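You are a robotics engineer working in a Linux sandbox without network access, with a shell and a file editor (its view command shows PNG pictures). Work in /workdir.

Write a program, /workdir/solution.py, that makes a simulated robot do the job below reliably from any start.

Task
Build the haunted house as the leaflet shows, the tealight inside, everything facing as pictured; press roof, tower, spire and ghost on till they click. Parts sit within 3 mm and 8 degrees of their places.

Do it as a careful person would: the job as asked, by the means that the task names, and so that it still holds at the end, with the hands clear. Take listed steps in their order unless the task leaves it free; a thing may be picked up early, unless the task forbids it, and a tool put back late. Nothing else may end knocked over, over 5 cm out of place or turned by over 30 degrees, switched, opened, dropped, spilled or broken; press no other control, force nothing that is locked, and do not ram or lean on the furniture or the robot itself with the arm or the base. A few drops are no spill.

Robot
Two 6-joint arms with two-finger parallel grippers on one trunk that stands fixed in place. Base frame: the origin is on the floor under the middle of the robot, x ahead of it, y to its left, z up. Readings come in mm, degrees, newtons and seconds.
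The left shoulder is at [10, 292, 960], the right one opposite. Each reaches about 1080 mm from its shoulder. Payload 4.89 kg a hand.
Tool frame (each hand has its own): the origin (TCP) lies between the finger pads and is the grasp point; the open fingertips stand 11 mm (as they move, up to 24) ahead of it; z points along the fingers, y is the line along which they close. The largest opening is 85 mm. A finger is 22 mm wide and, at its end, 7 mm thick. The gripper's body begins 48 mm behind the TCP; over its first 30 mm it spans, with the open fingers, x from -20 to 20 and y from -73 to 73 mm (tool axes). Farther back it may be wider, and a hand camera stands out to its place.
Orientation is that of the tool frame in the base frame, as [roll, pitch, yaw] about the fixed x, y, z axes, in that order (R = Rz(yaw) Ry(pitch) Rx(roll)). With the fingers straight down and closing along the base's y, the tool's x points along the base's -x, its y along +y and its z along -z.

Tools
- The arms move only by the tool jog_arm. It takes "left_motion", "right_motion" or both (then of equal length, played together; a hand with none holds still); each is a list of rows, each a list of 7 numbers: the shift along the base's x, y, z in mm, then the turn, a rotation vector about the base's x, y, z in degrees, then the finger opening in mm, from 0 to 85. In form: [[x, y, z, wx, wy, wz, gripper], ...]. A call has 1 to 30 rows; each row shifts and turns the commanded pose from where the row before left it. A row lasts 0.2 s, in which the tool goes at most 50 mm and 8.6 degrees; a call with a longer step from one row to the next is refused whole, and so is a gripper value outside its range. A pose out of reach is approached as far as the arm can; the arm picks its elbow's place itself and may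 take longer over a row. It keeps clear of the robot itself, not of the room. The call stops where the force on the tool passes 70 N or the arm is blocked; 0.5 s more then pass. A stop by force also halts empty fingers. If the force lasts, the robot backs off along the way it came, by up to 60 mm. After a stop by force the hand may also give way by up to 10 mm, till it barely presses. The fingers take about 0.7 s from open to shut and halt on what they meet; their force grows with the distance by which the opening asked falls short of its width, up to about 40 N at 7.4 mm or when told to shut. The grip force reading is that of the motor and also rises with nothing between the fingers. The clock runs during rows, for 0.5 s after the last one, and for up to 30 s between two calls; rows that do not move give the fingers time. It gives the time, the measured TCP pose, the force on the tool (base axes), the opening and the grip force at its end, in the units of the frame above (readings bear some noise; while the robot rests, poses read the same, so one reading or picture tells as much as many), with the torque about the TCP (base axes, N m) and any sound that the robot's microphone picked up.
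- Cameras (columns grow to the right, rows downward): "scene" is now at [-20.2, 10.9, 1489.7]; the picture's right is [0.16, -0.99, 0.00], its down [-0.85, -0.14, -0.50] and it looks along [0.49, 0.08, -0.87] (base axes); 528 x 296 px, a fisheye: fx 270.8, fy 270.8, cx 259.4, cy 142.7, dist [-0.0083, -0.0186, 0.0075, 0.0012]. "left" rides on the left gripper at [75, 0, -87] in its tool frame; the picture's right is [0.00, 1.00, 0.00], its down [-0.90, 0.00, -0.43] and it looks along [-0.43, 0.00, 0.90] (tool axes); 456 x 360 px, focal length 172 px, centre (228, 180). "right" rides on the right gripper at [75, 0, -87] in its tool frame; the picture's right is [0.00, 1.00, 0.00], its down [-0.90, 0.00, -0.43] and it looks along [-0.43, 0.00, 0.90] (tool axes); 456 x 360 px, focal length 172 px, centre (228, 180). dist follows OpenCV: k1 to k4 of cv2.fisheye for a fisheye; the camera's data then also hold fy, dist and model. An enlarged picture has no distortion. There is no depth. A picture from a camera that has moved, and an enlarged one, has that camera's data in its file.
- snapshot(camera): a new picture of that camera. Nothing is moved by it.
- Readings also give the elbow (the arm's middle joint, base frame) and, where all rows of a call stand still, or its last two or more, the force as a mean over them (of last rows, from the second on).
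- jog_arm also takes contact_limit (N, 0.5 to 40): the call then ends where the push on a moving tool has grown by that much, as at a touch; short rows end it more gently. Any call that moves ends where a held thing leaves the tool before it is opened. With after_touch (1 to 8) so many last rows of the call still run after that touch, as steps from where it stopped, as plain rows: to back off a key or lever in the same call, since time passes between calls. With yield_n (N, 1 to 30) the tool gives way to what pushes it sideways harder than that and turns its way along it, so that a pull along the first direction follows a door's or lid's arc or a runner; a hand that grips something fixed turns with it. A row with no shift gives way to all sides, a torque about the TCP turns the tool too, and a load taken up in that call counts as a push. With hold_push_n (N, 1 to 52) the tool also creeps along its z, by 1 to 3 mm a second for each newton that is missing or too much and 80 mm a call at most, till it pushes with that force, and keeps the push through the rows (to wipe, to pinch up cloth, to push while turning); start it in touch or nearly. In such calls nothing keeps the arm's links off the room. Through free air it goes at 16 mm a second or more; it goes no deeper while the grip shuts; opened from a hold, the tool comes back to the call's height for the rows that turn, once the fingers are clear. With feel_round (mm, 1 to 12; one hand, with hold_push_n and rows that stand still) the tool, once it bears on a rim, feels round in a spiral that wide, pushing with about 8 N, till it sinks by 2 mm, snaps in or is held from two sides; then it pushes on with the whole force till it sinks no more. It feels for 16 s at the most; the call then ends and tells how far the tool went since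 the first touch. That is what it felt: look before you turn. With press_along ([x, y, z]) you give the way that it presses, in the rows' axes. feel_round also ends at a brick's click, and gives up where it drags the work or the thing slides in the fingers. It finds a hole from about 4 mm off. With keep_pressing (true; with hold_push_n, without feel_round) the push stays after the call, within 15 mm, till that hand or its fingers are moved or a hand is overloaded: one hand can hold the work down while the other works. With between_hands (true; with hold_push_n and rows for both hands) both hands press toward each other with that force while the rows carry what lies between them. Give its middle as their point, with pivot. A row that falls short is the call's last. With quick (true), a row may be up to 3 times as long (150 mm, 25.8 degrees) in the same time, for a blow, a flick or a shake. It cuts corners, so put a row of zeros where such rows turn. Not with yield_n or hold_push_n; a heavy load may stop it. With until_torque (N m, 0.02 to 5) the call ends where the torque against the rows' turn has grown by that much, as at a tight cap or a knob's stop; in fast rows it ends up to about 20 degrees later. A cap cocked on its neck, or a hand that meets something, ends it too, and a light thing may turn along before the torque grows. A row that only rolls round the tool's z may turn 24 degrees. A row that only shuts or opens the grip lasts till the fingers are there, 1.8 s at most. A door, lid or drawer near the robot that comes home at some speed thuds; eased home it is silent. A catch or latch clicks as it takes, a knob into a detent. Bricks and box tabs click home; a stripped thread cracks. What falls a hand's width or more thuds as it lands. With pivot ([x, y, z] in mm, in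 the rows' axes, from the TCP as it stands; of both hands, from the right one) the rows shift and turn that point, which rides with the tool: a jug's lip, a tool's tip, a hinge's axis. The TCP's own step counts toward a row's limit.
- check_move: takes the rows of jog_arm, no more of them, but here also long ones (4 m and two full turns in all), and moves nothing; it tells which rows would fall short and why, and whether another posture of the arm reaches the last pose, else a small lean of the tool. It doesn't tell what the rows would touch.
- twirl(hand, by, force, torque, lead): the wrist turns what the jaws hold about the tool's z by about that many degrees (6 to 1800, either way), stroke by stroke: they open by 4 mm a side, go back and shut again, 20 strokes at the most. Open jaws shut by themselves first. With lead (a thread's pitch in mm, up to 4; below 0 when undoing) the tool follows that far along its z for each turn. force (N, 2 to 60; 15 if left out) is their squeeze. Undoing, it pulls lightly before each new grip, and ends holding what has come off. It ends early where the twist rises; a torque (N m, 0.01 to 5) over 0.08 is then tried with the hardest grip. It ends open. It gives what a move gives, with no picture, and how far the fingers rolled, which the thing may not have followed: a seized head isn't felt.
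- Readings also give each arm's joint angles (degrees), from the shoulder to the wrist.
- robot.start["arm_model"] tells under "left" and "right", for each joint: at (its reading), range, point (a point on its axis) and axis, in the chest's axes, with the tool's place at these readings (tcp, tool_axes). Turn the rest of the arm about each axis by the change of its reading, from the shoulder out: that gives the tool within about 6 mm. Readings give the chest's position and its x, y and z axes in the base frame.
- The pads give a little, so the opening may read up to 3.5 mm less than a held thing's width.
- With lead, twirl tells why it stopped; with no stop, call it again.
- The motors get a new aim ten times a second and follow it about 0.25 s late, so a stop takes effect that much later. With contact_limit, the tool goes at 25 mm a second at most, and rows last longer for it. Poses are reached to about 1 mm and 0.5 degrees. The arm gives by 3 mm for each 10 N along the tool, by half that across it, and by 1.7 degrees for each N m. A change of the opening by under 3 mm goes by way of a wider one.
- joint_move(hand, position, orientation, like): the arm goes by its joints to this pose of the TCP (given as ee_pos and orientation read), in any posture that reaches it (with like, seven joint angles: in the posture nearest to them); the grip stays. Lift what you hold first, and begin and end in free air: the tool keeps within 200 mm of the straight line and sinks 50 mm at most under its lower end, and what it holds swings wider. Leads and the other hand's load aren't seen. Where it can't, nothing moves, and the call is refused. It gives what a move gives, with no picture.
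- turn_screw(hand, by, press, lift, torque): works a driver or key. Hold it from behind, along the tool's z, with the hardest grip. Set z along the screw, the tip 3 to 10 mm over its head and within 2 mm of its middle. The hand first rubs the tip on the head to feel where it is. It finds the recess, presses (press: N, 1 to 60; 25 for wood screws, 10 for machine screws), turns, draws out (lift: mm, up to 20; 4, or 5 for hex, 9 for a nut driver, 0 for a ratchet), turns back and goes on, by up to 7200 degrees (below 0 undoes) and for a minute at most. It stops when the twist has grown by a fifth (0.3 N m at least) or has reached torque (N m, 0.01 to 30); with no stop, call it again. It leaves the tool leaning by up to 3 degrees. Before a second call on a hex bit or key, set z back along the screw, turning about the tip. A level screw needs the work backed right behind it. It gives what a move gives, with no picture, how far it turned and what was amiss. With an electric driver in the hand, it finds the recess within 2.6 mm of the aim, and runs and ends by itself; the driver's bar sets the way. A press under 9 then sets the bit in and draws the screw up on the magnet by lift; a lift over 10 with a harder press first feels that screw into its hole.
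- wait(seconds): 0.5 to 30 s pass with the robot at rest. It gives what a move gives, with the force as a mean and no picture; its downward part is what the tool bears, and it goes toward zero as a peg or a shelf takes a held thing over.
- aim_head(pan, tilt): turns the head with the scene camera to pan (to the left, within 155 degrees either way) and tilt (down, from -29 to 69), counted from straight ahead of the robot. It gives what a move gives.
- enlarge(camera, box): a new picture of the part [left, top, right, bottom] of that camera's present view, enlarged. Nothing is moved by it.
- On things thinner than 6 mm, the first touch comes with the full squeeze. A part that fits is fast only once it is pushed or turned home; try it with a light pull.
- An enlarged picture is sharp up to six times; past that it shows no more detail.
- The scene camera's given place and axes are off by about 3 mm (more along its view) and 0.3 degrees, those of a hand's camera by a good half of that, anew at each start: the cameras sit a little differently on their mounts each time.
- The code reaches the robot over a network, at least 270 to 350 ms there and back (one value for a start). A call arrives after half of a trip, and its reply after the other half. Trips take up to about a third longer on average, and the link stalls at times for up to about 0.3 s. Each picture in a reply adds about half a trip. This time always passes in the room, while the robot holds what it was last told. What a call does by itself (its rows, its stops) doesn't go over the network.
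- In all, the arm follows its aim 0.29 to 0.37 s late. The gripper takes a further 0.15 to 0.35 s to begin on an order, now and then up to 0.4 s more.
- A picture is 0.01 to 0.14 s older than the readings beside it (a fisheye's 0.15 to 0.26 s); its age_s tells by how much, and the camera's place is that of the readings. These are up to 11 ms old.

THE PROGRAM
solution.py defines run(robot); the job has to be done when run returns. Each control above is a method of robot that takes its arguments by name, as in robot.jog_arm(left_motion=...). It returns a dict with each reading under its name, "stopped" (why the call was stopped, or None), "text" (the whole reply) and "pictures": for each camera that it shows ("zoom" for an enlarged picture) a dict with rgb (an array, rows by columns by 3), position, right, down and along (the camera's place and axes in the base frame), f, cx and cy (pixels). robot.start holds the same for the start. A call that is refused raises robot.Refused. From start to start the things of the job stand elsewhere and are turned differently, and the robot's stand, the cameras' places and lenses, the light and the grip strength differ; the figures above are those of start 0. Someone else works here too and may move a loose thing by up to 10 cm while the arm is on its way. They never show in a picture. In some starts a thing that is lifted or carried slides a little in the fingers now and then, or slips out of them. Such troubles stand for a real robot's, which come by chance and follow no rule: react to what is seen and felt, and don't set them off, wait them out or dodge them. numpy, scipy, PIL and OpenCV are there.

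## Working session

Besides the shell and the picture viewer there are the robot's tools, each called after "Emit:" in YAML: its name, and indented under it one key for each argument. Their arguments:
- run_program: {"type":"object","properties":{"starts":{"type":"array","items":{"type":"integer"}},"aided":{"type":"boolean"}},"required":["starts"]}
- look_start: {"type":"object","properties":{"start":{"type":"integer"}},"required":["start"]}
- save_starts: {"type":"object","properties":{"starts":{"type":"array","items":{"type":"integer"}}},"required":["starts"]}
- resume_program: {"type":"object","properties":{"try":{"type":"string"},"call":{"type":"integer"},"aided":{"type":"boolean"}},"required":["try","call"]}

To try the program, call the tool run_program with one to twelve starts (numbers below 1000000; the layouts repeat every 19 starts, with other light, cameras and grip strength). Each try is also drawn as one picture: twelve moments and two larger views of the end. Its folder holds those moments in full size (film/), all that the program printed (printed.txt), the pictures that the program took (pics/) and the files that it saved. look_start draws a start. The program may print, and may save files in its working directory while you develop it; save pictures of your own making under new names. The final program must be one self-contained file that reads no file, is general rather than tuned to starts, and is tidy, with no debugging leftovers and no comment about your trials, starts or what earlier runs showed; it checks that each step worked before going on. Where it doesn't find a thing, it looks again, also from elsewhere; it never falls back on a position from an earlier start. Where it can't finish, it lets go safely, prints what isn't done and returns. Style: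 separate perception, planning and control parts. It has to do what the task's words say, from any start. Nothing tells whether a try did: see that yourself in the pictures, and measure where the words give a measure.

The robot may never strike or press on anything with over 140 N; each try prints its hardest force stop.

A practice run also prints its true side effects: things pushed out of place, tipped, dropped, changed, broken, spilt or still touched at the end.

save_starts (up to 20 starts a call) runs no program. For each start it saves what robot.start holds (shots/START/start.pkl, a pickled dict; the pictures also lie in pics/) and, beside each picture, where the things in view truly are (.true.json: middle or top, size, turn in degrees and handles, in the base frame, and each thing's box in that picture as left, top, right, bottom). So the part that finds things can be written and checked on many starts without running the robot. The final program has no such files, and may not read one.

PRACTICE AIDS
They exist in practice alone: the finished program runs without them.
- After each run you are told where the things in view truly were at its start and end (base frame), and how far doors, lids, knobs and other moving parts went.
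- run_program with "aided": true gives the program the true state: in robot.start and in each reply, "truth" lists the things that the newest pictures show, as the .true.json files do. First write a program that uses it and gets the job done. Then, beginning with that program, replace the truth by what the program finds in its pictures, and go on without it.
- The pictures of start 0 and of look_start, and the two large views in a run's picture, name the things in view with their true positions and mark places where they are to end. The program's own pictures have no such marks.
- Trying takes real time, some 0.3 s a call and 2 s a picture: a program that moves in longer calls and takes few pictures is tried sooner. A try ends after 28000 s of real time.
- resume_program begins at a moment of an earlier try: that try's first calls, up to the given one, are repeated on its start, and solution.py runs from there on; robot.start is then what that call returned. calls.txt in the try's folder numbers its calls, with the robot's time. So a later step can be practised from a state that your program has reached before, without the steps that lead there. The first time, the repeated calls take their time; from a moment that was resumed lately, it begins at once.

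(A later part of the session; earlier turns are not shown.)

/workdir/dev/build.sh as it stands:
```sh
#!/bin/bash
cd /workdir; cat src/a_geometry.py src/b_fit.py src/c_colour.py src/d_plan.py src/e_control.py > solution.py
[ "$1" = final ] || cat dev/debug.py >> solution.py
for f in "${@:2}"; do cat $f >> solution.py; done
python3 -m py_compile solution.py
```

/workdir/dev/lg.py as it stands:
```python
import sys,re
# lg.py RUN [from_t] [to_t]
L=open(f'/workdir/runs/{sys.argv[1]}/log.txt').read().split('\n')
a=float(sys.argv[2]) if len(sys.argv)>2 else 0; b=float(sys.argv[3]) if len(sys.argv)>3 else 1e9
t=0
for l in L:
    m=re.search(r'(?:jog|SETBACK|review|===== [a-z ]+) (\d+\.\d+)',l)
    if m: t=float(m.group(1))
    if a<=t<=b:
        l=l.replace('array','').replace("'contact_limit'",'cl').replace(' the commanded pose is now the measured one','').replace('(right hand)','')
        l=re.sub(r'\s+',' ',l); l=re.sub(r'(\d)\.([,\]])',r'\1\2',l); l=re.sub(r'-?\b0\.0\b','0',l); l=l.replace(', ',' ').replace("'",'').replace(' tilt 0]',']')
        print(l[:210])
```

```bash
cd /workdir/dev && export OMP_NUM_THREADS=1 OPENBLAS_NUM_THREADS=1; (timeout 500 python3 t4.py $(seq 0 18) > /tmp/o1.txt 2>&1 &) ; timeout 540 python3 t13b.py 0 40 > /tmp/o2.txt 2>&1; cat /tmp/o1.txt; sed 's/ @[^)]*room [0-9-]*//g' /tmp/o2.txt | cut -c1-170
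```

```text
0: 9
1: roof(lean 20 c 14/30 o17 2 1s) ghost(lean 0 c 3/7 o17 2 19s) 24
2: tealight(lean 10 c 20/4 o17 2 22s) window wall(lean 10 c 14/11 o17 2 2s) roof(lean 10 c 8/32 o17 3 1s) tower(lean 10 c 11/13 o17 2 1s) ghost*(lean 30 c 15/40 o17 2 30s) ghost(lean 0 c 35/4 o17 2 13s) 71
3: roof(lean 10 c 32/32 o17 2 1s) spire(lean 0 c 6/15 o17 3 4s) 13
4: roof(lean 0 c 5/34 o17 3 1s) spire(lean 10 c 8/15 o17 3 6s) ghost(lean 0 c 4/4 o17 2 16s) 27
5: ghost(lean 20 c 2/2 o9 3 18s) 24
6: tealight(lean 10 c 2/2 o9 3 15s) window wall(lean 10 c 17/6 o17 2 4s) roof(lean 10 c 15/32 o17 2 1s) spire(lean 0 c 8/15 o17 3 2s) ghost(lean 0 c 40/4 o17 2 3s) 27
7: tealight(lean 0 c 7/6 o17 3 3s) window wall(lean 10 c 17/6 o17 2 3s) spire(lean 20 c 11/15 o17 3 4s) ghost*(lean 30 c 11/22 o17 3 32s) ghost(lean 0 c 23/10 o17 2 6s) 49
8: roof(lean 10 c 29/32 o17 2 1s) ghost(lean 0 c 40/4 o17 2 3s) 8
9: tealight(lean 10 c 2/3 o17 3 19s) roof(lean 20 c 14/30 o17 2 1s) ghost(lean 0 c 33/4 o17 2 6s) 28
10: roof(lean 10 c 22/32 o17 2 0s) tower(lean 20 c 18/11 o17 2 1s) 8
11: roof(lean 0 c 11/34 o17 3 1s) ghost(lean 0 c 37/10 o17 2 6s) 10
12: tower(lean 10 c 13/13 o17 2 0s) ghost*(lean 30 c 11/20 o17 3 22s) 30
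13: window wall(lean 10 c 17/6 o17 2 3s) roof(lean 10 c 7/32 o17 3 1s) tower(lean 0 c 6/14 o17 3 1s) 10
14: roof(lean 20 c 29/30 o17 2 1s) tower(lean 10 c 10/13 o17 3 1s) spire(lean 10 c 11/15 o17 3 2s) ghost(lean 0 c 40/4 o17 2 3s) 9
15: roof(lean 10 c 16/32 o17 2 0s) tower*(lean 30 c 6/40 o17 3 5s) ghost(lean 0 c 11/6 o17 2 8s) 18
16: roof(lean 0 c 8/35 o17 3 1s) spire(lean 0 c 12/15 o17 3 3s) ghost(lean 0 c 40/4 o17 2 5s) 13
17: roof(lean 10 c 5/32 o17 3 2s) 10
18: roof(lean 20 c 6/30 o17 3 3s) tower(lean 10 c 30/13 o17 2 1s) ghost(lean 0 c 23/4 o17 2 6s) 16
0 L0 tealight tilt 90 at [-98. 176.] room 26: (38>52 rest 0) ok 0>0 z750 7s
1 L1 window wall tilt 90 at [ 84. -10.] room 15: ok 30>60 z785 2s
2 L2 window wall tilt 90 at [-82. 112.] room 4: ok 30>60 z775 5s
3 L3 door wall tilt 90 at [-92. 115.] room 8: ok 30>60 z795 1s
4 L4 roof tilt 121 at [  52. -126.] room 40: (30>51 rest 40) ok 0>0 z814 4s
5 L5 tower tilt 153 at [ -52. -139.] room 40: (20>43 rest 90) (30>60 rest 0) ok 0>0 z863 24s
6 L6 spire tilt 112 at [-118. -148.] room 36: (33>49 rest 35) ok 0>0 z901 7s
7 L7 ghost tilt 94 at [ -28. -227.] room 40: (28>60 rest 15) ok 0>0 z750 10s
8 L8 window wall tilt 90 at [139.  66.] room 26: (0>0 rest 90) ok 38>52 z785 19s
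9 L9 tealight tilt 90 at [ -39. -205.] room 26: (56>35 rest 0) ok 0>0 z750 6s
10 L10 window wall tilt 90 at [-55.  10.] room 8: ok 38>52 z775 7s
11 L11 window wall tilt 90 at [-103.   75.] room 22: ok 38>52 z785 1s
12 L12 door wall tilt 90 at [-69. 256.] room 12: (0>0 rest 90) ok 38>52 z795 16s
13 L13 roof tilt 156 at [  45. -140.] room 9: FAIL 34s
14 L14 tower tilt 90 at [  91. -101.] room 20: (20>45 rest 25) ok 0>0 z863 4s
15 L15 spire tilt 112 at [-160.  146.] room 40: (30>47 rest 35) ok 0>0 z901 13s
16 L16 ghost tilt 94 at [ 33. -71.] room 25: (39>56 rest 0) ok 0>0 z750 8s
17 L17 window wall tilt 90 at [45. 76.] room 6: (10>10 rest 90) ok 38>52 z785 17s
18 L18 tealight tilt 138 at [87. -3.] room 36: (45>53 rest 40) ok 0>0 z750 6s
19 L0 window wall tilt 90 at [178. 149.] room 2: (0>0 rest 90) ok 30>60 z785 13s
20 L1 window wall tilt 90 at [-15. 249.] room 3: (0>0 rest 90) ok 45>45 z775 68s
21 L2 door wall tilt 90 at [ 15. 116.] room 1: (0>0 rest 90) ok 38>52 z785 174s
22 L3 roof tilt 72 at [   9. -153.] room 4: (20>52 rest 40) ok 0>0 z814 5s
23 L4 tower tilt 90 at [ -72. -134.] room 40: (38>52 rest 0) ok 0>0 z863 7s
```

```bash
cd /workdir && dev/build.sh dev
```

```text
(no output)
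```

Emit:
run_program:
  starts: [38,39,40,41,42,43,44,45,46,47]

```text
start 38: the program ran to its end; ended at 985 s after 417 calls; force stops 0; side effects: none; picture: runs/027_start38/film.png
truly, at the start (base frame, mm): house base middle [837.0, -216.0, 780.0], turned -1.0 degrees; door wall middle [689.0, -88.0, 778.0], turned -90.0 degrees; window wall middle [734.0, -88.0, 778.0], turned -90.0 degrees; window wall middle [779.0, -88.0, 778.0], turned -90.0 degrees; window wall middle [824.0, -88.0, 778.0], turned -90.0 degrees; battery tealight middle [588.0, -78.0, 757.0], turned 43.0 degrees; house roof middle [654.0, -205.0, 768.0], turned 57.0 degrees; house tower middle [677.0, -343.0, 762.0], turned -53.0 degrees; tower spire middle [611.0, -398.0, 770.0], turned 178.0 degrees; yard ghost middle [547.0, -154.0, 761.0], turned -19.0 degrees; top hat middle [631.0, 157.0, 753.0], turned -90.0 degrees; grinning pumpkin middle [636.0, 72.0, 755.0], turned -76.0 degrees; toy candle middle [738.0, 102.0, 770.0], turned -90.0 degrees; picket fence middle [781.0, 140.0, 766.0], turned -90.0 degrees; raven middle [610.0, 234.0, 757.0], turned -102.0 degrees; picket fence middle [781.0, 64.0, 766.0], turned -90.0 degrees
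truly, at the end (base frame, mm): house base middle [834.0, -215.0, 780.0], turned -3.0 degrees; door wall middle [809.0, -237.0, 785.0], turned 177.0 degrees; window wall middle [778.0, -203.0, 785.0], turned -93.0 degrees; window wall middle [812.0, -171.0, 785.0], turned 177.0 degrees; window wall middle [844.0, -206.0, 785.0], turned -93.0 degrees; battery tealight middle [811.0, -203.0, 767.0], turned 40.0 degrees; house roof middle [810.0, -204.0, 842.0], turned 87.0 degrees; house tower middle [810.0, -204.0, 885.0], turned -93.0 degrees; tower spire middle [810.0, -204.0, 931.0], turned 175.0 degrees; yard ghost middle [884.0, -248.0, 771.0], turned -3.0 degrees; raven middle [610.0, 234.0, 757.0], turned -102.0 degrees; top hat middle [631.0, 157.0, 753.0], turned -90.0 degrees
The haunted house is built.

start 39: the program ran to its end; ended at 940 s after 416 calls; force stops 0; side effects: none; picture: runs/027_start39/film.png
truly, at the start (base frame, mm): house base middle [688.0, -236.0, 780.0], turned -102.0 degrees; door wall middle [689.0, -88.0, 778.0], turned -90.0 degrees; window wall middle [734.0, -88.0, 778.0], turned -90.0 degrees; window wall middle [779.0, -88.0, 778.0], turned -90.0 degrees; window wall middle [824.0, -88.0, 778.0], turned -90.0 degrees; battery tealight middle [589.0, -365.0, 757.0], turned 7.0 degrees; house roof middle [599.0, -485.0, 768.0], turned 34.0 degrees; house tower middle [807.0, -374.0, 762.0], turned 96.0 degrees; tower spire middle [542.0, -288.0, 770.0], turned -62.0 degrees; yard ghost middle [815.0, -163.0, 761.0], turned -174.0 degrees; grinning pumpkin middle [636.0, 72.0, 755.0], turned -76.0 degrees; top hat middle [631.0, 157.0, 753.0], turned -90.0 degrees; toy candle middle [738.0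, 102.0, 770.0], turned -90.0 degrees; picket fence middle [781.0, 64.0, 766.0], turned -90.0 degrees; raven middle [610.0, 234.0, 757.0], turned -102.0 degrees; picket fence middle [781.0, 140.0, 766.0], turned -90.0 degrees
truly, at the end (base frame, mm): house base middle [684.0, -238.0, 780.0], turned -104.0 degrees; door wall middle [668.0, -210.0, 785.0], turned -104.0 degrees; window wall middle [707.0, -185.0, 785.0], turned 166.0 degrees; window wall middle [732.0, -225.0, 785.0], turned -104.0 degrees; window wall middle [692.0, -250.0, 785.0], turned 166.0 degrees; battery tealight middle [699.0, -218.0, 767.0], turned -6.0 degrees; house roof middle [700.0, -217.0, 842.0], turned -14.0 degrees; house tower middle [700.0, -217.0, 885.0], turned 166.0 degrees; tower spire middle [700.0, -217.0, 931.0], turned -90.0 degrees; yard ghost middle [642.0, -282.0, 771.0], turned -104.0 degrees; raven middle [610.0, 234.0, 757.0], turned -102.0 degrees; top hat middle [631.0, 157.0, 753.0], turned -90.0 degrees
The haunted house is built.

start 40: the program ran to its end; ended at 1178 s after 469 calls; force stops 0; side effects: none; picture: runs/027_start40/film.png
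truly, at the start (base frame, mm): house base middle [770.0, -286.0, 780.0], turned -4.0 degrees; door wall middle [739.0, -138.0, 778.0], turned -90.0 degrees; window wall middle [784.0, -138.0, 778.0], turned -90.0 degrees; window wall middle [829.0, -138.0, 778.0], turned -90.0 degrees; window wall middle [874.0, -138.0, 778.0], turned -90.0 degrees; battery tealight middle [952.0, -186.0, 757.0], turned 146.0 degrees; house roof middle [755.0, -513.0, 768.0], turned 20.0 degrees; house tower middle [956.0, -387.0, 762.0], turned -54.0 degrees; tower spire middle [621.0, -138.0, 770.0], turned -177.0 degrees; yard ghost middle [912.0, -576.0, 761.0], turned 109.0 degrees; top hat middle [681.0, 107.0, 753.0], turned -90.0 degrees; grinning pumpkin middle [686.0, 22.0, 755.0], turned -76.0 degrees; raven middle [660.0, 184.0, 757.0], turned -102.0 degrees; toy candle middle [788.0, 52.0, 770.0], turned -90.0 degrees; picket fence middle [831.0, 90.0, 766.0], turned -90.0 degrees; picket fence middle [831.0, 14.0, 766.0], turned -90.0 degrees
truly, at the end (base frame, mm): house base middle [769.0, -284.0, 780.0], turned -3.0 degrees; door wall middle [744.0, -306.0, 785.0], turned 177.0 degrees; window wall middle [713.0, -271.0, 785.0], turned -93.0 degrees; window wall middle [779.0, -274.0, 785.0], turned -93.0 degrees; house roof middle [746.0, -273.0, 842.0], turned 87.0 degrees; house tower middle [746.0, -273.0, 885.0], turned -93.0 degrees; tower spire middle [746.0, -273.0, 931.0], turned 179.0 degrees; yard ghost middle [819.0, -317.0, 771.0], turned -1.0 degrees; raven middle [660.0, 184.0, 757.0], turned -102.0 degrees
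The haunted house is built.

start 41: the program ran to its end; ended at 694 s after 307 calls; force stops 0; side effects: none; picture: runs/027_start41/film.png
truly, at the start (base frame, mm): house base middle [561.0, -253.0, 780.0], turned 61.0 degrees; door wall middle [539.0, -88.0, 778.0], turned -90.0 degrees; window wall middle [584.0, -88.0, 778.0], turned -90.0 degrees; window wall middle [629.0, -88.0, 778.0], turned -90.0 degrees; window wall middle [674.0, -88.0, 778.0], turned -90.0 degrees; battery tealight middle [536.0, 3.0, 757.0], turned 10.0 degrees; house roof middle [684.0, -426.0, 768.0], turned 83.0 degrees; house tower middle [464.0, -42.0, 762.0], turned 96.0 degrees; tower spire middle [541.0, -430.0, 770.0], turned 133.0 degrees; yard ghost middle [729.0, -148.0, 761.0], turned -53.0 degrees; grave cross middle [686.0, 64.0, 779.0], turned -90.0 degrees; picket fence middle [631.0, 64.0, 766.0], turned -90.0 degrees; toy candle middle [588.0, 102.0, 770.0], turned -90.0 degrees; gravestone middle [686.0, 140.0, 776.0], turned -90.0 degrees; picket fence middle [631.0, 140.0, 766.0], turned -90.0 degrees; grinning pumpkin middle [486.0, 72.0, 755.0], turned -76.0 degrees
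truly, at the end (base frame, mm): house base middle [561.0, -256.0, 780.0], turned 62.0 degrees; door wall middle [570.0, -288.0, 785.0], turned -118.0 degrees; window wall middle [525.0, -302.0, 785.0], turned 152.0 degrees; window wall middle [511.0, -258.0, 785.0], turned -118.0 degrees; window wall middle [556.0, -244.0, 785.0], turned 152.0 degrees; battery tealight middle [541.0, -272.0, 767.0], turned -63.0 degrees; house roof middle [541.0, -273.0, 842.0], turned -28.0 degrees; house tower middle [541.0, -273.0, 885.0], turned 62.0 degrees; tower spire middle [541.0, -273.0, 931.0], turned -150.0 degrees; yard ghost middle [612.0, -224.0, 771.0], turned 60.0 degrees; raven middle [460.0, 234.0, 757.0], turned -102.0 degrees; graveyard plinth middle [601.0, 307.0, 771.0], turned -90.0 degrees; arm bone middle [665.0, 455.0, 768.0], turned 180.0 degrees; arm bone middle [665.0, 493.0, 768.0], turned 180.0 degrees; leg bone middle [664.0, 531.0, 767.0], turned -180.0 degrees; top hat middle [481.0, 157.0, 753.0], turned -90.0 degrees
The haunted house is built.

start 42: the program ran to its end; ended at 759 s after 321 calls; force stops 0; side effects: none; picture: runs/027_start42/film.png
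truly, at the start (base frame, mm): house base middle [735.0, -320.0, 780.0], turned 92.0 degrees; door wall middle [688.0, -188.0, 778.0], turned -90.0 degrees; window wall middle [733.0, -188.0, 778.0], turned -90.0 degrees; window wall middle [778.0, -188.0, 778.0], turned -90.0 degrees; window wall middle [823.0, -188.0, 778.0], turned -90.0 degrees; battery tealight middle [610.0, -175.0, 757.0], turned 158.0 degrees; house roof middle [776.0, -534.0, 768.0], turned 0.0 degrees; house tower middle [592.0, -493.0, 762.0], turned 70.0 degrees; tower spire middle [643.0, -597.0, 770.0], turned -119.0 degrees; yard ghost middle [931.0, -334.0, 761.0], turned 0.0 degrees; grinning pumpkin middle [636.0, -28.0, 755.0], turned -76.0 degrees; top hat middle [631.0, 57.0, 753.0], turned -90.0 degrees; toy candle middle [738.0, 2.0, 770.0], turned -90.0 degrees; raven middle [610.0, 134.0, 757.0], turned -102.0 degrees; picket fence middle [781.0, -36.0, 766.0], turned -90.0 degrees; picket fence middle [781.0, 40.0, 766.0], turned -90.0 degrees
truly, at the end (base frame, mm): house base middle [737.0, -321.0, 780.0], turned 92.0 degrees; door wall middle [761.0, -345.0, 785.0], turned 92.0 degrees; window wall middle [729.0, -379.0, 785.0], turned -178.0 degrees; window wall middle [695.0, -347.0, 785.0], turned 91.0 degrees; window wall middle [726.0, -313.0, 785.0], turned -178.0 degrees; battery tealight middle [728.0, -346.0, 767.0], turned 145.0 degrees; house roof middle [728.0, -346.0, 842.0], turned 2.0 degrees; house tower middle [728.0, -346.0, 885.0], turned 91.0 degrees; tower spire middle [728.0, -346.0, 931.0], turned -27.0 degrees; yard ghost middle [766.0, -269.0, 771.0], turned 92.0 degrees
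The haunted house is built.

start 43: the program ran to its end; ended at 835 s after 370 calls; force stops 0; side effects: none; picture: runs/027_start43/film.png
truly, at the start (base frame, mm): house base middle [788.0, -233.0, 780.0], turned -163.0 degrees; door wall middle [638.0, -88.0, 778.0], turned -90.0 degrees; window wall middle [683.0, -88.0, 778.0], turned -90.0 degrees; window wall middle [728.0, -88.0, 778.0], turned -90.0 degrees; window wall middle [773.0, -88.0, 778.0], turned -90.0 degrees; battery tealight middle [542.0, -43.0, 757.0], turned 109.0 degrees; house roof middle [604.0, -244.0, 768.0], turned -149.0 degrees; house tower middle [610.0, -391.0, 762.0], turned 100.0 degrees; tower spire middle [729.0, -389.0, 770.0], turned -93.0 degrees; yard ghost middle [684.0, -497.0, 761.0], turned 4.0 degrees; grinning pumpkin middle [586.0, 72.0, 755.0], turned -76.0 degrees; top hat middle [581.0, 157.0, 753.0], turned -90.0 degrees; toy candle middle [688.0, 102.0, 770.0], turned -90.0 degrees; raven middle [560.0, 234.0, 757.0], turned -102.0 degrees; picket fence middle [731.0, 64.0, 766.0], turned -90.0 degrees; picket fence middle [731.0, 140.0, 766.0], turned -90.0 degrees
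truly, at the end (base frame, mm): house base middle [787.0, -230.0, 780.0], turned -163.0 degrees; door wall middle [803.0, -201.0, 785.0], turned -163.0 degrees; window wall middle [845.0, -223.0, 785.0], turned 107.0 degrees; window wall middle [822.0, -265.0, 785.0], turned -163.0 degrees; window wall middle [781.0, -242.0, 785.0], turned 107.0 degrees; battery tealight middle [812.0, -233.0, 767.0], turned 96.0 degrees; house roof middle [813.0, -233.0, 842.0], turned -163.0 degrees; house tower middle [813.0, -233.0, 885.0], turned 106.0 degrees; tower spire middle [813.0, -233.0, 931.0], turned -76.0 degrees; yard ghost middle [728.0, -216.0, 771.0], turned -162.0 degrees; raven middle [560.0, 234.0, 757.0], turned -102.0 degrees; graveyard plinth middle [701.0, 307.0, 771.0], turned -90.0 degrees; top hat middle [581.0, 157.0, 753.0], turned -90.0 degrees; grinning pumpkin middle [586.0, 72.0, 755.0], turned -76.0 degrees
The haunted house is built.

start 44: the program ran to its end; ended at 725 s after 331 calls; force stops 0; side effects: none; picture: runs/027_start44/film.png
truly, at the start (base frame, mm): house base middle [765.0, -259.0, 780.0], turned -144.0 degrees; door wall middle [739.0, -88.0, 778.0], turned -90.0 degrees; window wall middle [784.0, -88.0, 778.0], turned -90.0 degrees; window wall middle [829.0, -88.0, 778.0], turned -90.0 degrees; window wall middle [874.0, -88.0, 778.0], turned -90.0 degrees; battery tealight middle [880.0, -7.0, 757.0], turned 169.0 degrees; house roof middle [869.0, -436.0, 768.0], turned -151.0 degrees; house tower middle [911.0, -214.0, 762.0], turned -119.0 degrees; tower spire middle [629.0, -415.0, 770.0], turned -124.0 degrees; yard ghost middle [599.0, -332.0, 761.0], turned 136.0 degrees; grinning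 pumpkin middle [686.0, 72.0, 755.0], turned -76.0 degrees; top hat middle [681.0, 157.0, 753.0], turned -90.0 degrees; raven middle [660.0, 234.0, 757.0], turned -102.0 degrees; toy candle middle [788.0, 102.0, 770.0], turned -90.0 degrees; picket fence middle [831.0, 64.0, 766.0], turned -90.0 degrees; picket fence middle [831.0, 140.0, 766.0], turned -90.0 degrees
truly, at the end (base frame, mm): house base middle [763.0, -261.0, 780.0], turned -143.0 degrees; door wall middle [769.0, -228.0, 785.0], turned -143.0 degrees; window wall middle [815.0, -235.0, 785.0], turned 127.0 degrees; window wall middle [808.0, -281.0, 785.0], turned -143.0 degrees; window wall middle [762.0, -275.0, 785.0], turned -53.0 degrees; battery tealight middle [789.0, -256.0, 767.0], turned 130.0 degrees; house roof middle [789.0, -255.0, 842.0], turned -54.0 degrees; house tower middle [789.0, -255.0, 885.0], turned -53.0 degrees; tower spire middle [789.0, -255.0, 931.0], turned -87.0 degrees; yard ghost middle [703.0, -268.0, 771.0], turned -143.0 degrees; raven middle [660.0, 234.0, 757.0], turned -102.0 degrees
The haunted house is built.

start 45: the program ran to its end; ended at 836 s after 369 calls; force stops 0; side effects: none; picture: runs/027_start45/film.png
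truly, at the start (base frame, mm): house base middle [740.0, -269.0, 780.0], turned -84.0 degrees; door wall middle [739.0, -88.0, 778.0], turned -90.0 degrees; window wall middle [784.0, -88.0, 778.0], turned -90.0 degrees; window wall middle [829.0, -88.0, 778.0], turned -90.0 degrees; window wall middle [874.0, -88.0, 778.0], turned -90.0 degrees; battery tealight middle [795.0, -408.0, 757.0], turned 92.0 degrees; house roof middle [894.0, -309.0, 768.0], turned -74.0 degrees; house tower middle [655.0, -102.0, 762.0], turned 156.0 degrees; tower spire middle [656.0, -490.0, 770.0], turned 126.0 degrees; yard ghost middle [823.0, -524.0, 761.0], turned 40.0 degrees; top hat middle [681.0, 157.0, 753.0], turned -90.0 degrees; grinning pumpkin middle [686.0, 72.0, 755.0], turned -76.0 degrees; raven middle [660.0, 234.0, 757.0], turned -102.0 degrees; toy candle middle [788.0, 102.0, 770.0], turned -90.0 degrees; picket fence middle [831.0, 64.0, 766.0], turned -90.0 degrees; picket fence middle [831.0, 140.0, 766.0], turned -90.0 degrees
truly, at the end (base frame, mm): house base middle [734.0, -269.0, 780.0], turned -85.0 degrees; door wall middle [709.0, -247.0, 785.0], turned 95.0 degrees; window wall middle [775.0, -241.0, 785.0], turned 95.0 degrees; window wall middle [745.0, -277.0, 785.0], turned 5.0 degrees; battery tealight middle [742.0, -245.0, 767.0], turned 97.0 degrees; house roof middle [742.0, -244.0, 842.0], turned -85.0 degrees; house tower middle [742.0, -244.0, 885.0], turned -175.0 degrees; tower spire middle [742.0, -244.0, 931.0], turned -151.0 degrees; yard ghost middle [709.0, -324.0, 771.0], turned -85.0 degrees; raven middle [660.0, 234.0, 757.0], turned -102.0 degrees
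The haunted house is built.

start 46: the program ran to its end; ended at 753 s after 350 calls; force stops 0; side effects: none; picture: runs/027_start46/film.png
truly, at the start (base frame, mm): house base middle [634.0, -399.0, 780.0], turned 178.0 degrees; door wall middle [538.0, -188.0, 778.0], turned -90.0 degrees; window wall middle [583.0, -188.0, 778.0], turned -90.0 degrees; window wall middle [628.0, -188.0, 778.0], turned -90.0 degrees; window wall middle [673.0, -188.0, 778.0], turned -90.0 degrees; battery tealight middle [439.0, -584.0, 757.0], turned 16.0 degrees; house roof middle [592.0, -562.0, 768.0], turned 45.0 degrees; house tower middle [487.0, -349.0, 762.0], turned 85.0 degrees; tower spire middle [435.0, -210.0, 770.0], turned -144.0 degrees; yard ghost middle [399.0, -334.0, 761.0], turned -130.0 degrees; toy candle middle [588.0, 2.0, 770.0], turned -90.0 degrees; picket fence middle [631.0, -36.0, 766.0], turned -90.0 degrees; picket fence middle [631.0, 40.0, 766.0], turned -90.0 degrees; grave cross middle [686.0, -36.0, 779.0], turned -90.0 degrees; gravestone middle [686.0, 40.0, 776.0], turned -90.0 degrees; grinning pumpkin middle [486.0, -28.0, 755.0], turned -76.0 degrees
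truly, at the end (base frame, mm): house base middle [633.0, -398.0, 780.0], turned 177.0 degrees; door wall middle [658.0, -377.0, 785.0], turned 177.0 degrees; window wall middle [690.0, -411.0, 785.0], turned 87.0 degrees; window wall middle [655.0, -442.0, 785.0], turned 177.0 degrees; window wall middle [624.0, -408.0, 785.0], turned 87.0 degrees; house roof middle [657.0, -410.0, 842.0], turned 87.0 degrees; house tower middle [657.0, -410.0, 885.0], turned 87.0 degrees; tower spire middle [657.0, -410.0, 931.0], turned -154.0 degrees; yard ghost middle [583.0, -365.0, 771.0], turned 177.0 degrees; leg bone middle [664.0, 431.0, 767.0], turned 180.0 degrees; leg bone middle [664.0, 469.0, 767.0], turned 180.0 degrees; arm bone middle [665.0, 393.0, 768.0], turned 180.0 degrees; arm bone middle [665.0, 355.0, 768.0], turned 180.0 degrees; graveyard plinth middle [601.0, 207.0, 771.0], turned -90.0 degrees; raven middle [460.0, 134.0, 757.0], turned -102.0 degrees; picket fence middle [631.0, -36.0, 766.0], turned -90.0 degrees
The haunted house is built.

start 47: the program ran to its end; ended at 912 s after 361 calls; force stops 0; side effects: none; picture: runs/027_start47/film.png
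truly, at the start (base frame, mm): house base middle [702.0, -298.0, 780.0], turned -107.0 degrees; door wall middle [688.0, -138.0, 778.0], turned -90.0 degrees; window wall middle [733.0, -138.0, 778.0], turned -90.0 degrees; window wall middle [778.0, -138.0, 778.0], turned -90.0 degrees; window wall middle [823.0, -138.0, 778.0], turned -90.0 degrees; battery tealight middle [636.0, -525.0, 757.0], turned 75.0 degrees; house roof middle [845.0, -540.0, 768.0], turned -158.0 degrees; house tower middle [567.0, -230.0, 762.0], turned -156.0 degrees; tower spire middle [641.0, -446.0, 770.0], turned -75.0 degrees; yard ghost middle [863.0, -360.0, 761.0], turned 100.0 degrees; grinning pumpkin middle [636.0, 22.0, 755.0], turned -76.0 degrees; top hat middle [631.0, 107.0, 753.0], turned -90.0 degrees; toy candle middle [738.0, 52.0, 770.0], turned -90.0 degrees; raven middle [610.0, 184.0, 757.0], turned -102.0 degrees; picket fence middle [781.0, 14.0, 766.0], turned -90.0 degrees; picket fence middle [781.0, 90.0, 766.0], turned -90.0 degrees
truly, at the end (base frame, mm): house base middle [761.0, -333.0, 780.0], turned -106.0 degrees; door wall middle [746.0, -303.0, 785.0], turned -106.0 degrees; window wall middle [787.0, -281.0, 785.0], turned 164.0 degrees; window wall middle [809.0, -322.0, 785.0], turned -106.0 degrees; window wall middle [769.0, -344.0, 785.0], turned 163.0 degrees; battery tealight middle [778.0, -313.0, 767.0], turned 134.0 degrees; house roof middle [778.0, -313.0, 842.0], turned -107.0 degrees; house tower middle [778.0, -313.0, 885.0], turned 164.0 degrees; tower spire middle [778.0, -313.0, 931.0], turned -91.0 degrees; yard ghost middle [717.0, -374.0, 771.0], turned -107.0 degrees; raven middle [610.0, 184.0, 757.0], turned -102.0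 degrees
The haunted house is built.
```

```bash
cd /workdir; for s in 38 39 40 41 42 43 44 45 46 47; do echo "== $s resync $(grep -c resync runs/027_start$s/log.txt) snaps $(grep -ci 'heard.*\(snap\|click\)' runs/027_start$s/log.txt) thuds $(grep -ci 'thud' runs/027_start$s/log.txt)"; grep "SETBACK" runs/027_start$s/log.txt | cut -c1-150; grep "release clicked" runs/027_start$s/log.txt | awk '{printf "%s ", $3}'; echo; done; grep -n "rest base\|=====\|SETBACK" runs/027_start47/log.txt | cut -c1-120 | head -40
```

```text
== 38 resync 3 snaps 4 thuds 0
!!! SETBACK 321.9 something is in the way of the window wall
False False False False False False False True True True True 
== 39 resync 1 snaps 4 thuds 0
!!! SETBACK 445.0 stopped in row 12 (right hand): the held thing left the tool; the commanded pose is now the measured one
!!! SETBACK 570.3 the tower is not where it was
!!! SETBACK 647.3 stopped in row 9 (right hand): the held thing left the tool; the commanded pose is now the measured one
False False False False False False True False True True True 
== 40 resync 5 snaps 4 thuds 0
!!! SETBACK 172.2 stopped in row 16 (right hand): the held thing left the tool; the commanded pose is now the measured one
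!!! SETBACK 370.4 something is in the way of the window wall
!!! SETBACK 715.5 the roof is not where it was
False False False False False False False True True True False True 
== 41 resync 1 snaps 4 thuds 0
False False False False False True True True True 
== 42 resync 2 snaps 4 thuds 0
False False False False False True True True True 
== 43 resync 1 snaps 4 thuds 0
False False False False False True True True False True 
== 44 resync 2 snaps 4 thuds 0
False False False False False True True True True 
== 45 resync 3 snaps 4 thuds 0
!!! SETBACK 658.4 the ghost is not where it was
False False False False False True True True True 
== 46 resync 1 snaps 4 thuds 0
!!! SETBACK 181.5 stopped in row 7 (right hand): the held thing left the tool; the commanded pose is now the measured one
False False False False False False True True True True 
== 47 resync 4 snaps 4 thuds 0
!!! SETBACK 86.2 the views of the base disagree
False False False False False True True True True 
10:  rest base [702.3 -298.5 740.0 yaw -107.2 tilt 0.0] share 0.95 moved [-0.75, 0.76, -0.0] -0.18 ov001 []
12:!!! SETBACK 86.2 the views of the base disagree
24:  rest base [761.6 -332.2 740.0 yaw -106.8 tilt 0.0] share 0.94 moved [-0.26, 0.58, -0.0] 0.23 ov003 []
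27:===== tealight 177.4
37:  rest base [760.2 -331.9 739.7 yaw -106.8 tilt 0.0] share 0.98 moved [-0.25, 0.05, -0.0] -0.0 ov009 []
40:  rest base [760.7 -331.8 739.7 yaw -106.8 tilt 0.0] share 0.94 moved [0.45, 0.08, -0.0] 0.02 ov011 []
45:  rest base [760.5 -331.8 739.7 yaw -106.9 tilt 0.0] share 0.98 moved [-0.14, -0.02, -0.0] -0.07 ov012 []
47:===== window wall 301.1
57:  rest base [760.2 -332.1 739.7 yaw -106.9 tilt 0.0] share 0.94 moved [-0.4, -0.25, 0.0] 0.01 ov018 []
63:  rest base [760.2 -332.2 739.7 yaw -106.9 tilt 0.0] share 0.95 moved [0.04, -0.19, 0.0] -0.04 ov019 []
66:===== window wall 363.3
76:  rest base [760.6 -332.1 739.7 yaw -106.8 tilt 0.0] share 0.93 moved [0.39, 0.1, 0.0] 0.08 ov026 []
82:  rest base [760.3 -332.3 739.7 yaw -106.9 tilt 0.0] share 0.95 moved [-0.32, -0.18, 0.0] -0.09 ov027 []
86:===== window wall 422.2
96:  rest base [760.1 -332.3 739.7 yaw -106.8 tilt 0.0] share 0.97 moved [-0.19, 0.01, 0.0] 0.1 ov035 []
102:  rest base [760.6 -331.9 739.7 yaw -106.8 tilt 0.0] share 0.97 moved [0.55, 0.38, -0.0] 0.04 ov036 []
107:===== door wall 482.4
117:  rest base [761.0 -332.5 739.7 yaw -106.8 tilt 0.0] share 0.95 moved [0.34, -0.58, -0.0] -0.01 ov045 []
123:  rest base [761.1 -333.1 739.7 yaw -106.7 tilt 0.0] share 0.95 moved [0.11, -0.63, -0.0] 0.13 ov046 []
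129:===== roof 547.9
139:  rest base [761.3 -332.8 739.7 yaw -106.7 tilt 0.0] share 0.97 moved [0.28, 0.37, -0.0] -0.02 ov056 []
144:  rest base [760.6 -332.9 739.7 yaw -106.7 tilt 0.0] share 0.98 moved [-0.71, -0.07, -0.0] 0.03 ov057 []
146:===== tower 610.5
157:  rest base [760.3 -332.9 739.7 yaw -106.7 tilt 0.0] share 0.95 moved [-0.31, -0.09, -0.0] -0.0 ov063 []
162:  rest base [760.4 -332.9 739.7 yaw -106.8 tilt 0.0] share 0.91 moved [0.1, 0.01, 0.0] -0.1 ov064 []
164:===== spire 667.3
174:  rest base [760.5 -333.1 739.7 yaw -106.8 tilt 0.0] share 0.93 moved [0.1, -0.19, -0.0] -0.0 ov070 []
179:  rest base [760.4 -332.6 739.7 yaw -106.7 tilt 0.0] share 0.9 moved [-0.14, 0.53, 0.0] 0.08 ov071 []
181:===== ghost 727.1
198:  rest base [761.4 -331.0 739.7 yaw -106.5 tilt 0.0] share 0.92 moved [1.01, 1.55, 0.0] 0.17 ov080 []
202:  rest base [760.5 -333.1 739.7 yaw -106.2 tilt 0.0] share 0.87 moved [-0.91, -2.06, 0.0] 0.33 ov082 []
207:  rest base [761.3 -333.2 739.7 yaw -106.7 tilt 0.0] share 0.93 moved [0.78, -0.12, -0.0] -0.52 ov083 []
```

```bash
cd /workdir && python3 dev/lg.py 027_start38 255 470 | cut -c1-200; echo; echo -------; python3 dev/lg.py 027_start40 315 520 | cut -c1-200
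```

```text
 jog 258.2 {cl: 5} [815.8 -173.0 901.7 yaw -2.2 tilt 0.4] [-0.2 -0.6 0.2] 4.7 []
 aligned [-0.23 0.32 0.79] [0.06 0.06 0.33]
 jog 273.6 {cl: 5} [814.4 -171.3 831.8 yaw -2.4 tilt 0.1] [-0.1 0.1 1.5] 4.7 TOUCH []
 jog 276.0 {cl: 8} [813.9 -171.1 832.0 yaw -2.4 tilt 0.2] [0.6 0.6 0.8] 4.7 TOUCH []
 release clicked False []
 rest base [836.7 -216.2 740.2 yaw -2.4] share 0.93 moved [-1.52 0.14 0] -0.7 ov025 []
 fit is_there [813.5 -204.5 750.4 yaw -2.4 tilt 0.4] share 0.93 change [0.32 0.76 0.22 0.1 -0.39 0] ov026
 fit is_there [846.6 -206.6 750.4 yaw 87.4 tilt 0.5] share 0.94 change [0.05 -0.45 0.18 -0.48 0.15 -0.16] ov027
 fit is_there [814.5 -172.0 750.0 yaw 177.6 tilt 0.2] share 1.0 change [0.03 -0.21 -0.16 0.07 -0.14 -0.01] ov028
===== window wall 283.9
 plan seat window wall 0.4s (tool ([734 -88 818 0 0 91]) 5 22 to ([ 780 -204 825 -0 0 88]) tilt 0 z 750)
 rest window wall [734.0 -88.7 743.2 yaw -90.1] share 0.87 moved [-0.17 -0.77 0] -0.99 ov029 []
 plan seat window wall 0.4s (tool ([734 -89 818 -0 -0 90]) 5 22 to ([ 780 -204 825 -0 0 88]) tilt 0 z 750)
 jog 299.8 {cl: 5} [735.7 -88.9 818.7 yaw 89.9 tilt 0.2] [0 0.5 1.0] 22.4 []
 rest window wall [734.2 -88.7 743.2 yaw -90.2] share 0.9 moved [0.27 -0.06 0] -0.06 ov030 []
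 aligned [-0.18 -0.14 -0.29] [0 -0.2 0]
 fit take_hold [734.8 -88.6 743.2 yaw -90.2] share 0.88 change [-0.12 0.57 0 0 0 -0.03] ov031
 route 0.1s [[733.0 -89.0 904.0] [780.0 -204.0 912.0]]
 held window wall share 0.87 slid [0 -0.05 0.02 0.05 -0.05 -0.02] ov032 [780.92 -204.14 871.79] []
 rest base [836.9 -216.6 740.2 yaw -2.6] share 0.93 moved [0.19 -0.4 0] -0.16 ov033 []
 jog 321.9 {cl: 5} [780.9 -204.5 900.7 yaw 87.7 tilt 0.4] [-0.2 0.8 1.0] 4.9 TOUCH []
!!! SETBACK 321.9 something is in the way of the window wall
 held window wall share 0.96 slid [-0.18 0.1 6.68 0.12 0.06 -0.03] ov034 [781.7 -204.28 855.59] []
 plan mat window wall 0.1s (tool ([ 781 -205 901 -0 -0 88]) 5 22 to ([ 827 -393 820 -0 0 -2]) tilt 0 z 740)
 route 0.2s [[780.0 -204.0 920.0] [827.0 -393.0 920.0]]
 route 0.2s [[780.0 -204.0 920.0] [826.0 -394.0 920.0]]
 held window wall share 1.0 slid [-0.24 0.03 0.62 0.01 0.05 -0.26] ov035 [828.02 -394.11 873.98] []
 jog 343.3 {cl: 5} [826.4 -393.1 827.1 yaw -2.1 tilt 0.1] [0.2 0.5 -0.7] 4.9 []
 jog 346.1 {cl: 3} [826.9 -392.6 820.6 yaw -2.1 tilt 0.1] [-0.9 -0.6 0.7] 4.9 TOUCH []
 release clicked False []
== review 354.1 []
 standing base 0.7 [837.6 -215.4 740.2 yaw -1.8] 13.1s
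 resync 409.6 [1.48 -0.79 -1.1] [0.17 0.09 0.04]
 standing window wall 0.29 [847.1 -434.9 740.2 yaw 81.2] 0.6s
 lying window wall 0.77 [827.8 -396.2 744.2 yaw 177.7 tilt 92.6] [826.4 -431.11 742.61] 7.9s [ov036 ov037 ov038] []
 rest window wall [844.2 -432.6 740.2 yaw 87.7] share 0.21 moved [-2.91 2.33 0] 6.5 ov039 []
 anywhere True [842.8 -430.0 740.2 yaw 87.8] share 0.34 ov040
 anywhere False [827.9 -394.2 743.3 yaw 177.7 tilt 90.3] share 0.83 ov041
 examined window wall [821.69 -430.59 755.2] [827.9 -394.2 743.3 yaw 177.7 tilt 90.3]
===== window wall 411.0
 plan seat window wall 1.0s None
 plan seat window wall 0.9s None
 plan seat window wall 0.9s None
 plan seat window wall 0.8s None
 plan seat window wall 0.6s None
 plan seat window wall 0.5s None
 plan seat window wall 1.3s (tool ([ 843 -370 764 -32 20 58]) 56 73 to ([ 759 -203 849 -2 -52 -3]) tilt 0 z 785)
 plan seat window wall 1.2s (tool ([ 828 -365 764 -38 2 88]) 56 73 to ([ 759 -203 849 -2 -52 -3]) tilt 0 z 785)
 plan seat window wall 1.2s (tool ([ 814 -368 764 -34 -18 118]) 56 73 to ([ 759 -203 849 -2 -52 -3]) tilt 0 z 785)
 plan seat window wall 1.3s (tool ([ 801 -377 763 -24 -38 148]) 56 73 to ([ 760 -203 852 -2 -45 -3]) tilt 0 z 785)
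 plan seat window wall 0.8s None
 plan seat window wall 1.1s None
 plan seat window wall 1.0s None
 plan seat window wall 1.0s None
 plan seat window wall 1.1s None
 plan seat window wall 1.0s None
 plan seat window wall 1.5s (tool ([ 786 -395 764 2 38 -2]) 56 73 to ([ 759 -203 849 -2 -52 -3]) tilt 0 z 785)
 plan seat window wall 2.1s (tool ([ 765 -390 764 -18 34 28]) 56 73 to ([ 759 -203 839 -2 -52 -3]) tilt 0 z 795)
 plan seat window wall 1.9s (tool ([ 762 -387 764 -32 20 58]) 56 65 to ([ 759 -203 839 -2 -52 -3]) tilt 0 z 795)
 plan seat window wall 1.8s (tool ([ 757 -385 764 -38 2 88]) 56 65 to ([ 759 -203 839 -2 -52 -3]) tilt 0 z 795)
 plan seat window wall 1.1s None
 plan seat window wall 1.0s None
 plan seat window wall 1.0s None
 plan seat window wall 0.8s None
 plan seat window wall 0.8s None
 plan seat window wall 1.4s (tool ([ 843 -370 764 -32 20 58]) 56 73 to ([ 759 -203 849 -2 -52 -3]) tilt 0 z 785)
 plan seat window wall 1.6s (tool ([ 828 -365 764 -38 2 88]) 56 73 to ([ 759 -203 849 -2 -52 -3]) tilt 0 z 785)
 plan seat window wall 1.4s (tool ([ 814 -368 764 -34 -18 118]) 56 73 to ([ 759 -203 849 -2 -52 -3]) tilt 0 z 785)
 plan seat window wall 1.7s (tool ([ 801 -377 763 -24 -38 148]) 56 73 to ([ 760 -203 851 -2 -45 -3]) tilt 0 z 785)
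 plan seat window wall 1.0s None
 plan seat window wall 1.2s None
 plan seat window wall 1.1s None
 plan seat window wall 1.1s None
 plan seat window wall 1.1s None
 plan seat window wall 1.0s None
 plan seat window wall 1.5s (tool ([ 786 -395 764 2 38 -2]) 56 73 to ([ 759 -203 849 -2 -52 -3]) tilt 0 z 785)
 plan seat window wall 2.2s (tool ([ 765 -390 764 -18 34 28]) 56 73 to ([ 759 -203 839 -2 -52 -3]) tilt 0 z 795)
 plan seat window wall 2.2s (tool ([ 762 -387 764 -32 20 58]) 56 65 to ([ 759 -203 839 -2 -52 -3]) tilt 0 z 795)
 plan seat window wall 1.5s (tool ([ 757 -385 764 -38 2 88]) 56 65 to ([ 759 -203 839 -2 -52 -3]) tilt 0 z 795)
 plan mat window wall 46.9s (tool ([ 828 -400 761 -0 -0 88]) 56 73 to ([ 852 -409 761 -0 0 -32]) tilt 90 z 743)
 rest window wall [827.7 -393.6 743.3 yaw 177.7 tilt 90.3] share 0.78 moved [-0.13 0.57 0] 0.02 ov042 []
 plan seat window wall 0.8s None
 plan seat window wall 0.6s None
 plan seat window wall 0.6s None
 plan seat window wall 0.7s None
 plan seat window wall 0.5s None
 plan seat window wall 0.7s None
 plan seat window wall 0.9s (tool ([ 843 -370 764 -32 20 58]) 56 73 to ([ 759 -203 849 -2 -52 -3]) tilt 0 z 785)
 plan seat window wall 1.2s (tool ([ 828 -365 764 -38 2 88]) 56 73 to ([ 759 -203 849 -2 -52 -3]) tilt 0 z 785)
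 plan seat window wall 1.1s (tool ([ 814 -368 764 -34 -18 118]) 56 73 to ([ 759 -203 849 -2 -52 -3]) tilt 0 z 785)
 plan seat window wall 1.2s (tool ([ 801 -377 763 -24 -38 148]) 56 73 to ([ 760 -203 852 -2 -45 -3]) tilt 0 z 785)
 plan seat window wall 0.8s None
 plan seat window wall 0.7s None
 plan seat window wall 0.8s None
 plan seat window wall 0.8s None
 plan seat window wall 0.9s None
 plan seat window wall 0.8s None
 plan seat window wall 0.9s (tool ([ 786 -395 764 2 38 -2]) 56 73 to ([ 759 -203 849 -2 -52 -3]) tilt 0 z 785)
 plan seat window wall 1.5s (tool ([ 765 -390 764 -18 34 28]) 56 73 to ([ 759 -203 839 -2 -52 -3]) tilt 0 z 795)
 plan seat window wall 1.5s (tool ([ 762 -387 764 -32 20 58]) 56 65 to ([ 759 -203 839 -2 -52 -3]) tilt 0 z 795)
 plan seat window wall 1.2s (tool ([ 757 -385 764 -38 2 88]) 56 65 to ([ 759 -203 839 -2 -52 -3]) tilt 0 z 795)
 plan seat window wall 0.9s None
 plan seat window wall 0.7s None
 plan seat window wall 0.7s None
 plan seat window wall 0.5s None
 plan seat window wall 0.6s None
 plan seat window wall 0.7s (tool ([ 843 -370 764 -32 20 58]) 56 73 to ([ 759 -203 849 -2 -52 -3]) tilt 0 z 785)
 plan seat window wall 0.7s (tool ([ 828 -365 764 -38 2 88]) 56 73 to ([ 759 -203 849 -2 -52 -3]) tilt 0 z 785)
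 plan seat window wall 1.0s (tool ([ 814 -368 764 -34 -18 118]) 56 73 to ([ 759 -203 849 -2 -52 -3]) tilt 0 z 785)
 plan seat window wall 1.3s (tool ([ 801 -377 763 -24 -38 148]) 56 73 to ([ 760 -203 851 -2 -45 -3]) tilt 0 z 785)
 plan seat window wall 0.7s None
 plan seat window wall 0.9s None
 plan seat window wall 0.6s None
 plan seat window wall 0.6s None
 plan seat window wall 0.8s None
 plan seat window wall 0.5s None
 plan seat window wall 0.9s (tool ([ 786 -395 764 2 38 -2]) 56 73 to ([ 759 -203 849 -2 -52 -3]) tilt 0 z 785)
 plan seat window wall 1.3s (tool ([ 765 -390 764 -18 34 28]) 56 73 to ([ 759 -203 839 -2 -52 -3]) tilt 0 z 795)
 plan seat window wall 1.2s (tool ([ 762 -387 764 -32 20 58]) 56 65 to ([ 759 -203 839 -2 -52 -3]) tilt 0 z 795)
 plan seat window wall 0.8s (tool ([ 757 -385 764 -38 2 88]) 56 65 to ([ 759 -203 839 -2 -52 -3]) tilt 0 z 795)
 plan mat window wall 33.1s (tool ([ 827 -400 761 -0 -0 88]) 56 73 to ([ 852 -409 761 -0 0 -32]) tilt 90 z 743)

-------
 jog 341.1 {cl: 5} [870.4 -146.0 824.8 yaw -90.1 tilt 0.2] [-0.2 0.3 -0.5] 21.7 []
 rest window wall [873.5 -138.5 742.9 yaw -90.0] share 0.98 moved [0.19 -0.06 0] -0.02 ov024 []
 aligned [0.41 -0.28 0.34] [0.3 0.3 0.07]
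 fit take_hold [873.0 -138.4 742.9 yaw -90.2] share 1.0 change [-0.07 -0.55 0 0 0 -0.2] ov025
 route 0.3s [[877.0 -144.0 908.0] [780.0 -270.0 917.0]]
 resync 355.1 [-2.01 -0.12 0.45] [0.02 0.15 -0.1]
 held window wall share 0.79 slid [-0.04 0.04 0.85 -0.07 -0.14 -0.03] ov026 [777.26 -276.59 871.96] []
 rest base [770.0 -285.5 739.9 yaw -4.3] share 0.95 moved [-0.1 0.18 0] -0.12 ov027 []
 jog 370.4 {cl: 5} [778.0 -269.6 908.8 yaw 86.0 tilt 0.5] [-0.6 -0.3 0] 4.9 TOUCH []
!!! SETBACK 370.4 something is in the way of the window wall
 held window wall share 0.79 slid [0.03 0.05 -0.01 -0.06 0.04 -0.06] ov028 [777.34 -276.61 864.03] []
 plan mat window wall 0.2s (tool ([ 778 -270 909 0 0 86]) 5 22 to ([ 882 -447 820 0 -0 -4]) tilt 0 z 740)
 route 0.3s [[780.0 -269.0 920.0] [882.0 -447.0 920.0]]
 route 0.3s [[780.0 -269.0 920.0] [882.0 -447.0 920.0]]
 held window wall share 0.98 slid [-0.37 0.02 8.86 -0.13 -1.85 0.04] ov029 [873.57 -446.2 866.46] []
 jog 392.3 {cl: 5} [880.1 -446.3 834.0 yaw -3.8 tilt 1.8] [0.1 -0.1 -1.0] 4.9 []
 jog 394.8 {cl: 3} [879.9 -446.5 827.9 yaw -3.8 tilt 1.8] [0.1 -0.7 -0.2] 4.9 TOUCH []
 release clicked False []
== review 402.5 []
 standing base 0.69 [769.8 -285.1 739.9 yaw -3.6] 8.0s
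 resync 440.6 [-2.0 -0.18 -0.17] [-0.09 -0.05 0.05]
 standing window wall 0.3 [869.0 -413.9 739.9 yaw 90.0] 0.6s
 lying window wall 0.75 [872.4 -445.3 741.9 yaw -3.7 tilt 88.4] [874.72 -410.35 742.9] 7.8s [ov030 ov031 ov032] []
 rest window wall [867.5 -415.6 739.9 yaw 86.3] share 0.53 moved [-1.45 -1.69 0] -3.73 ov033 []
 anywhere True [867.6 -415.1 739.9 yaw 85.7] share 0.33 ov034
 anywhere False [872.3 -447.6 741.0 yaw -3.5 tilt 88.4] share 0.98 ov035
 examined window wall [869.04 -410.81 754.93] [872.3 -447.6 741.0 yaw -3.5 tilt 88.4]
===== window wall 446.5
 plan seat window wall 1.2s (tool ([ 876 -381 763 -45 2 86]) 56 73 to ([ 759 -275 852 -3 -43 -4]) tilt 0 z 785)
 resync 468.9 [-1.61 -0.54 -0.71] [-0.1 0.02 -0.02]
 rest window wall [871.8 -447.7 741.0 yaw -3.9 tilt 88.4] share 0.91 moved [-0.29 -0.07 0] -0.33 ov036 []
 plan seat window wall 1.0s (tool ([ 876 -381 763 -45 3 86]) 56 73 to ([ 759 -275 852 -3 -43 -4]) tilt 0 z 785)
 jog 478.9 {cl: 5} [873.9 -382.7 764.5 yaw 85.3 tilt 45.2] [-0.1 -0.5 0.2] 72.9 []
 rest window wall [871.8 -447.7 741.0 yaw -3.9 tilt 88.4] share 0.86 moved [0.05 -0.04 0] -0.09 ov037 []
 aligned [0.33 -0.31 0.49] [-0.28 0.22 -0.31]
 fit take_hold [871.4 -447.9 741.0 yaw -3.8 tilt 88.4] share 0.86 change [-0.42 -0.01 -0.26 0 -0.13 0] ov038
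 route 0.4s [[878.0 -380.0 930.0] [759.0 -274.0 930.0]]
 held window wall share 0.76 slid [0.1 -0.01 0.07 0 0.11 0.02] ov039 [776.74 -278.36 897.11] []
 rest base [770.2 -285.4 739.9 yaw -4.2] share 0.97 moved [0.27 0.04 0] 0.1 ov040 []
 jog 508.6 {cl: 5} [757.5 -275.5 905.6 yaw -4.1 tilt 43.5] [-0.2 0.3 0.2] 56.2 []
 held window wall share 0.82 slid [0.03 0 -0.01 0.02 0.11 -0.11] ov041 [777.17 -277.56 872.88] []
 rest base [770.1 -285.5 739.9 yaw -4.2] share 0.95 moved [-0.14 -0.1 0] 0 ov042 []
 jog 515.2 {cl: 5} [757.4 -275.4 891.5 yaw -4.5 tilt 43.7] [0.5 0.1 0.3] 56.2 []
 aligned [-0.15 0.07 -0.02] [-0.24 -0.07 -0.02]
```

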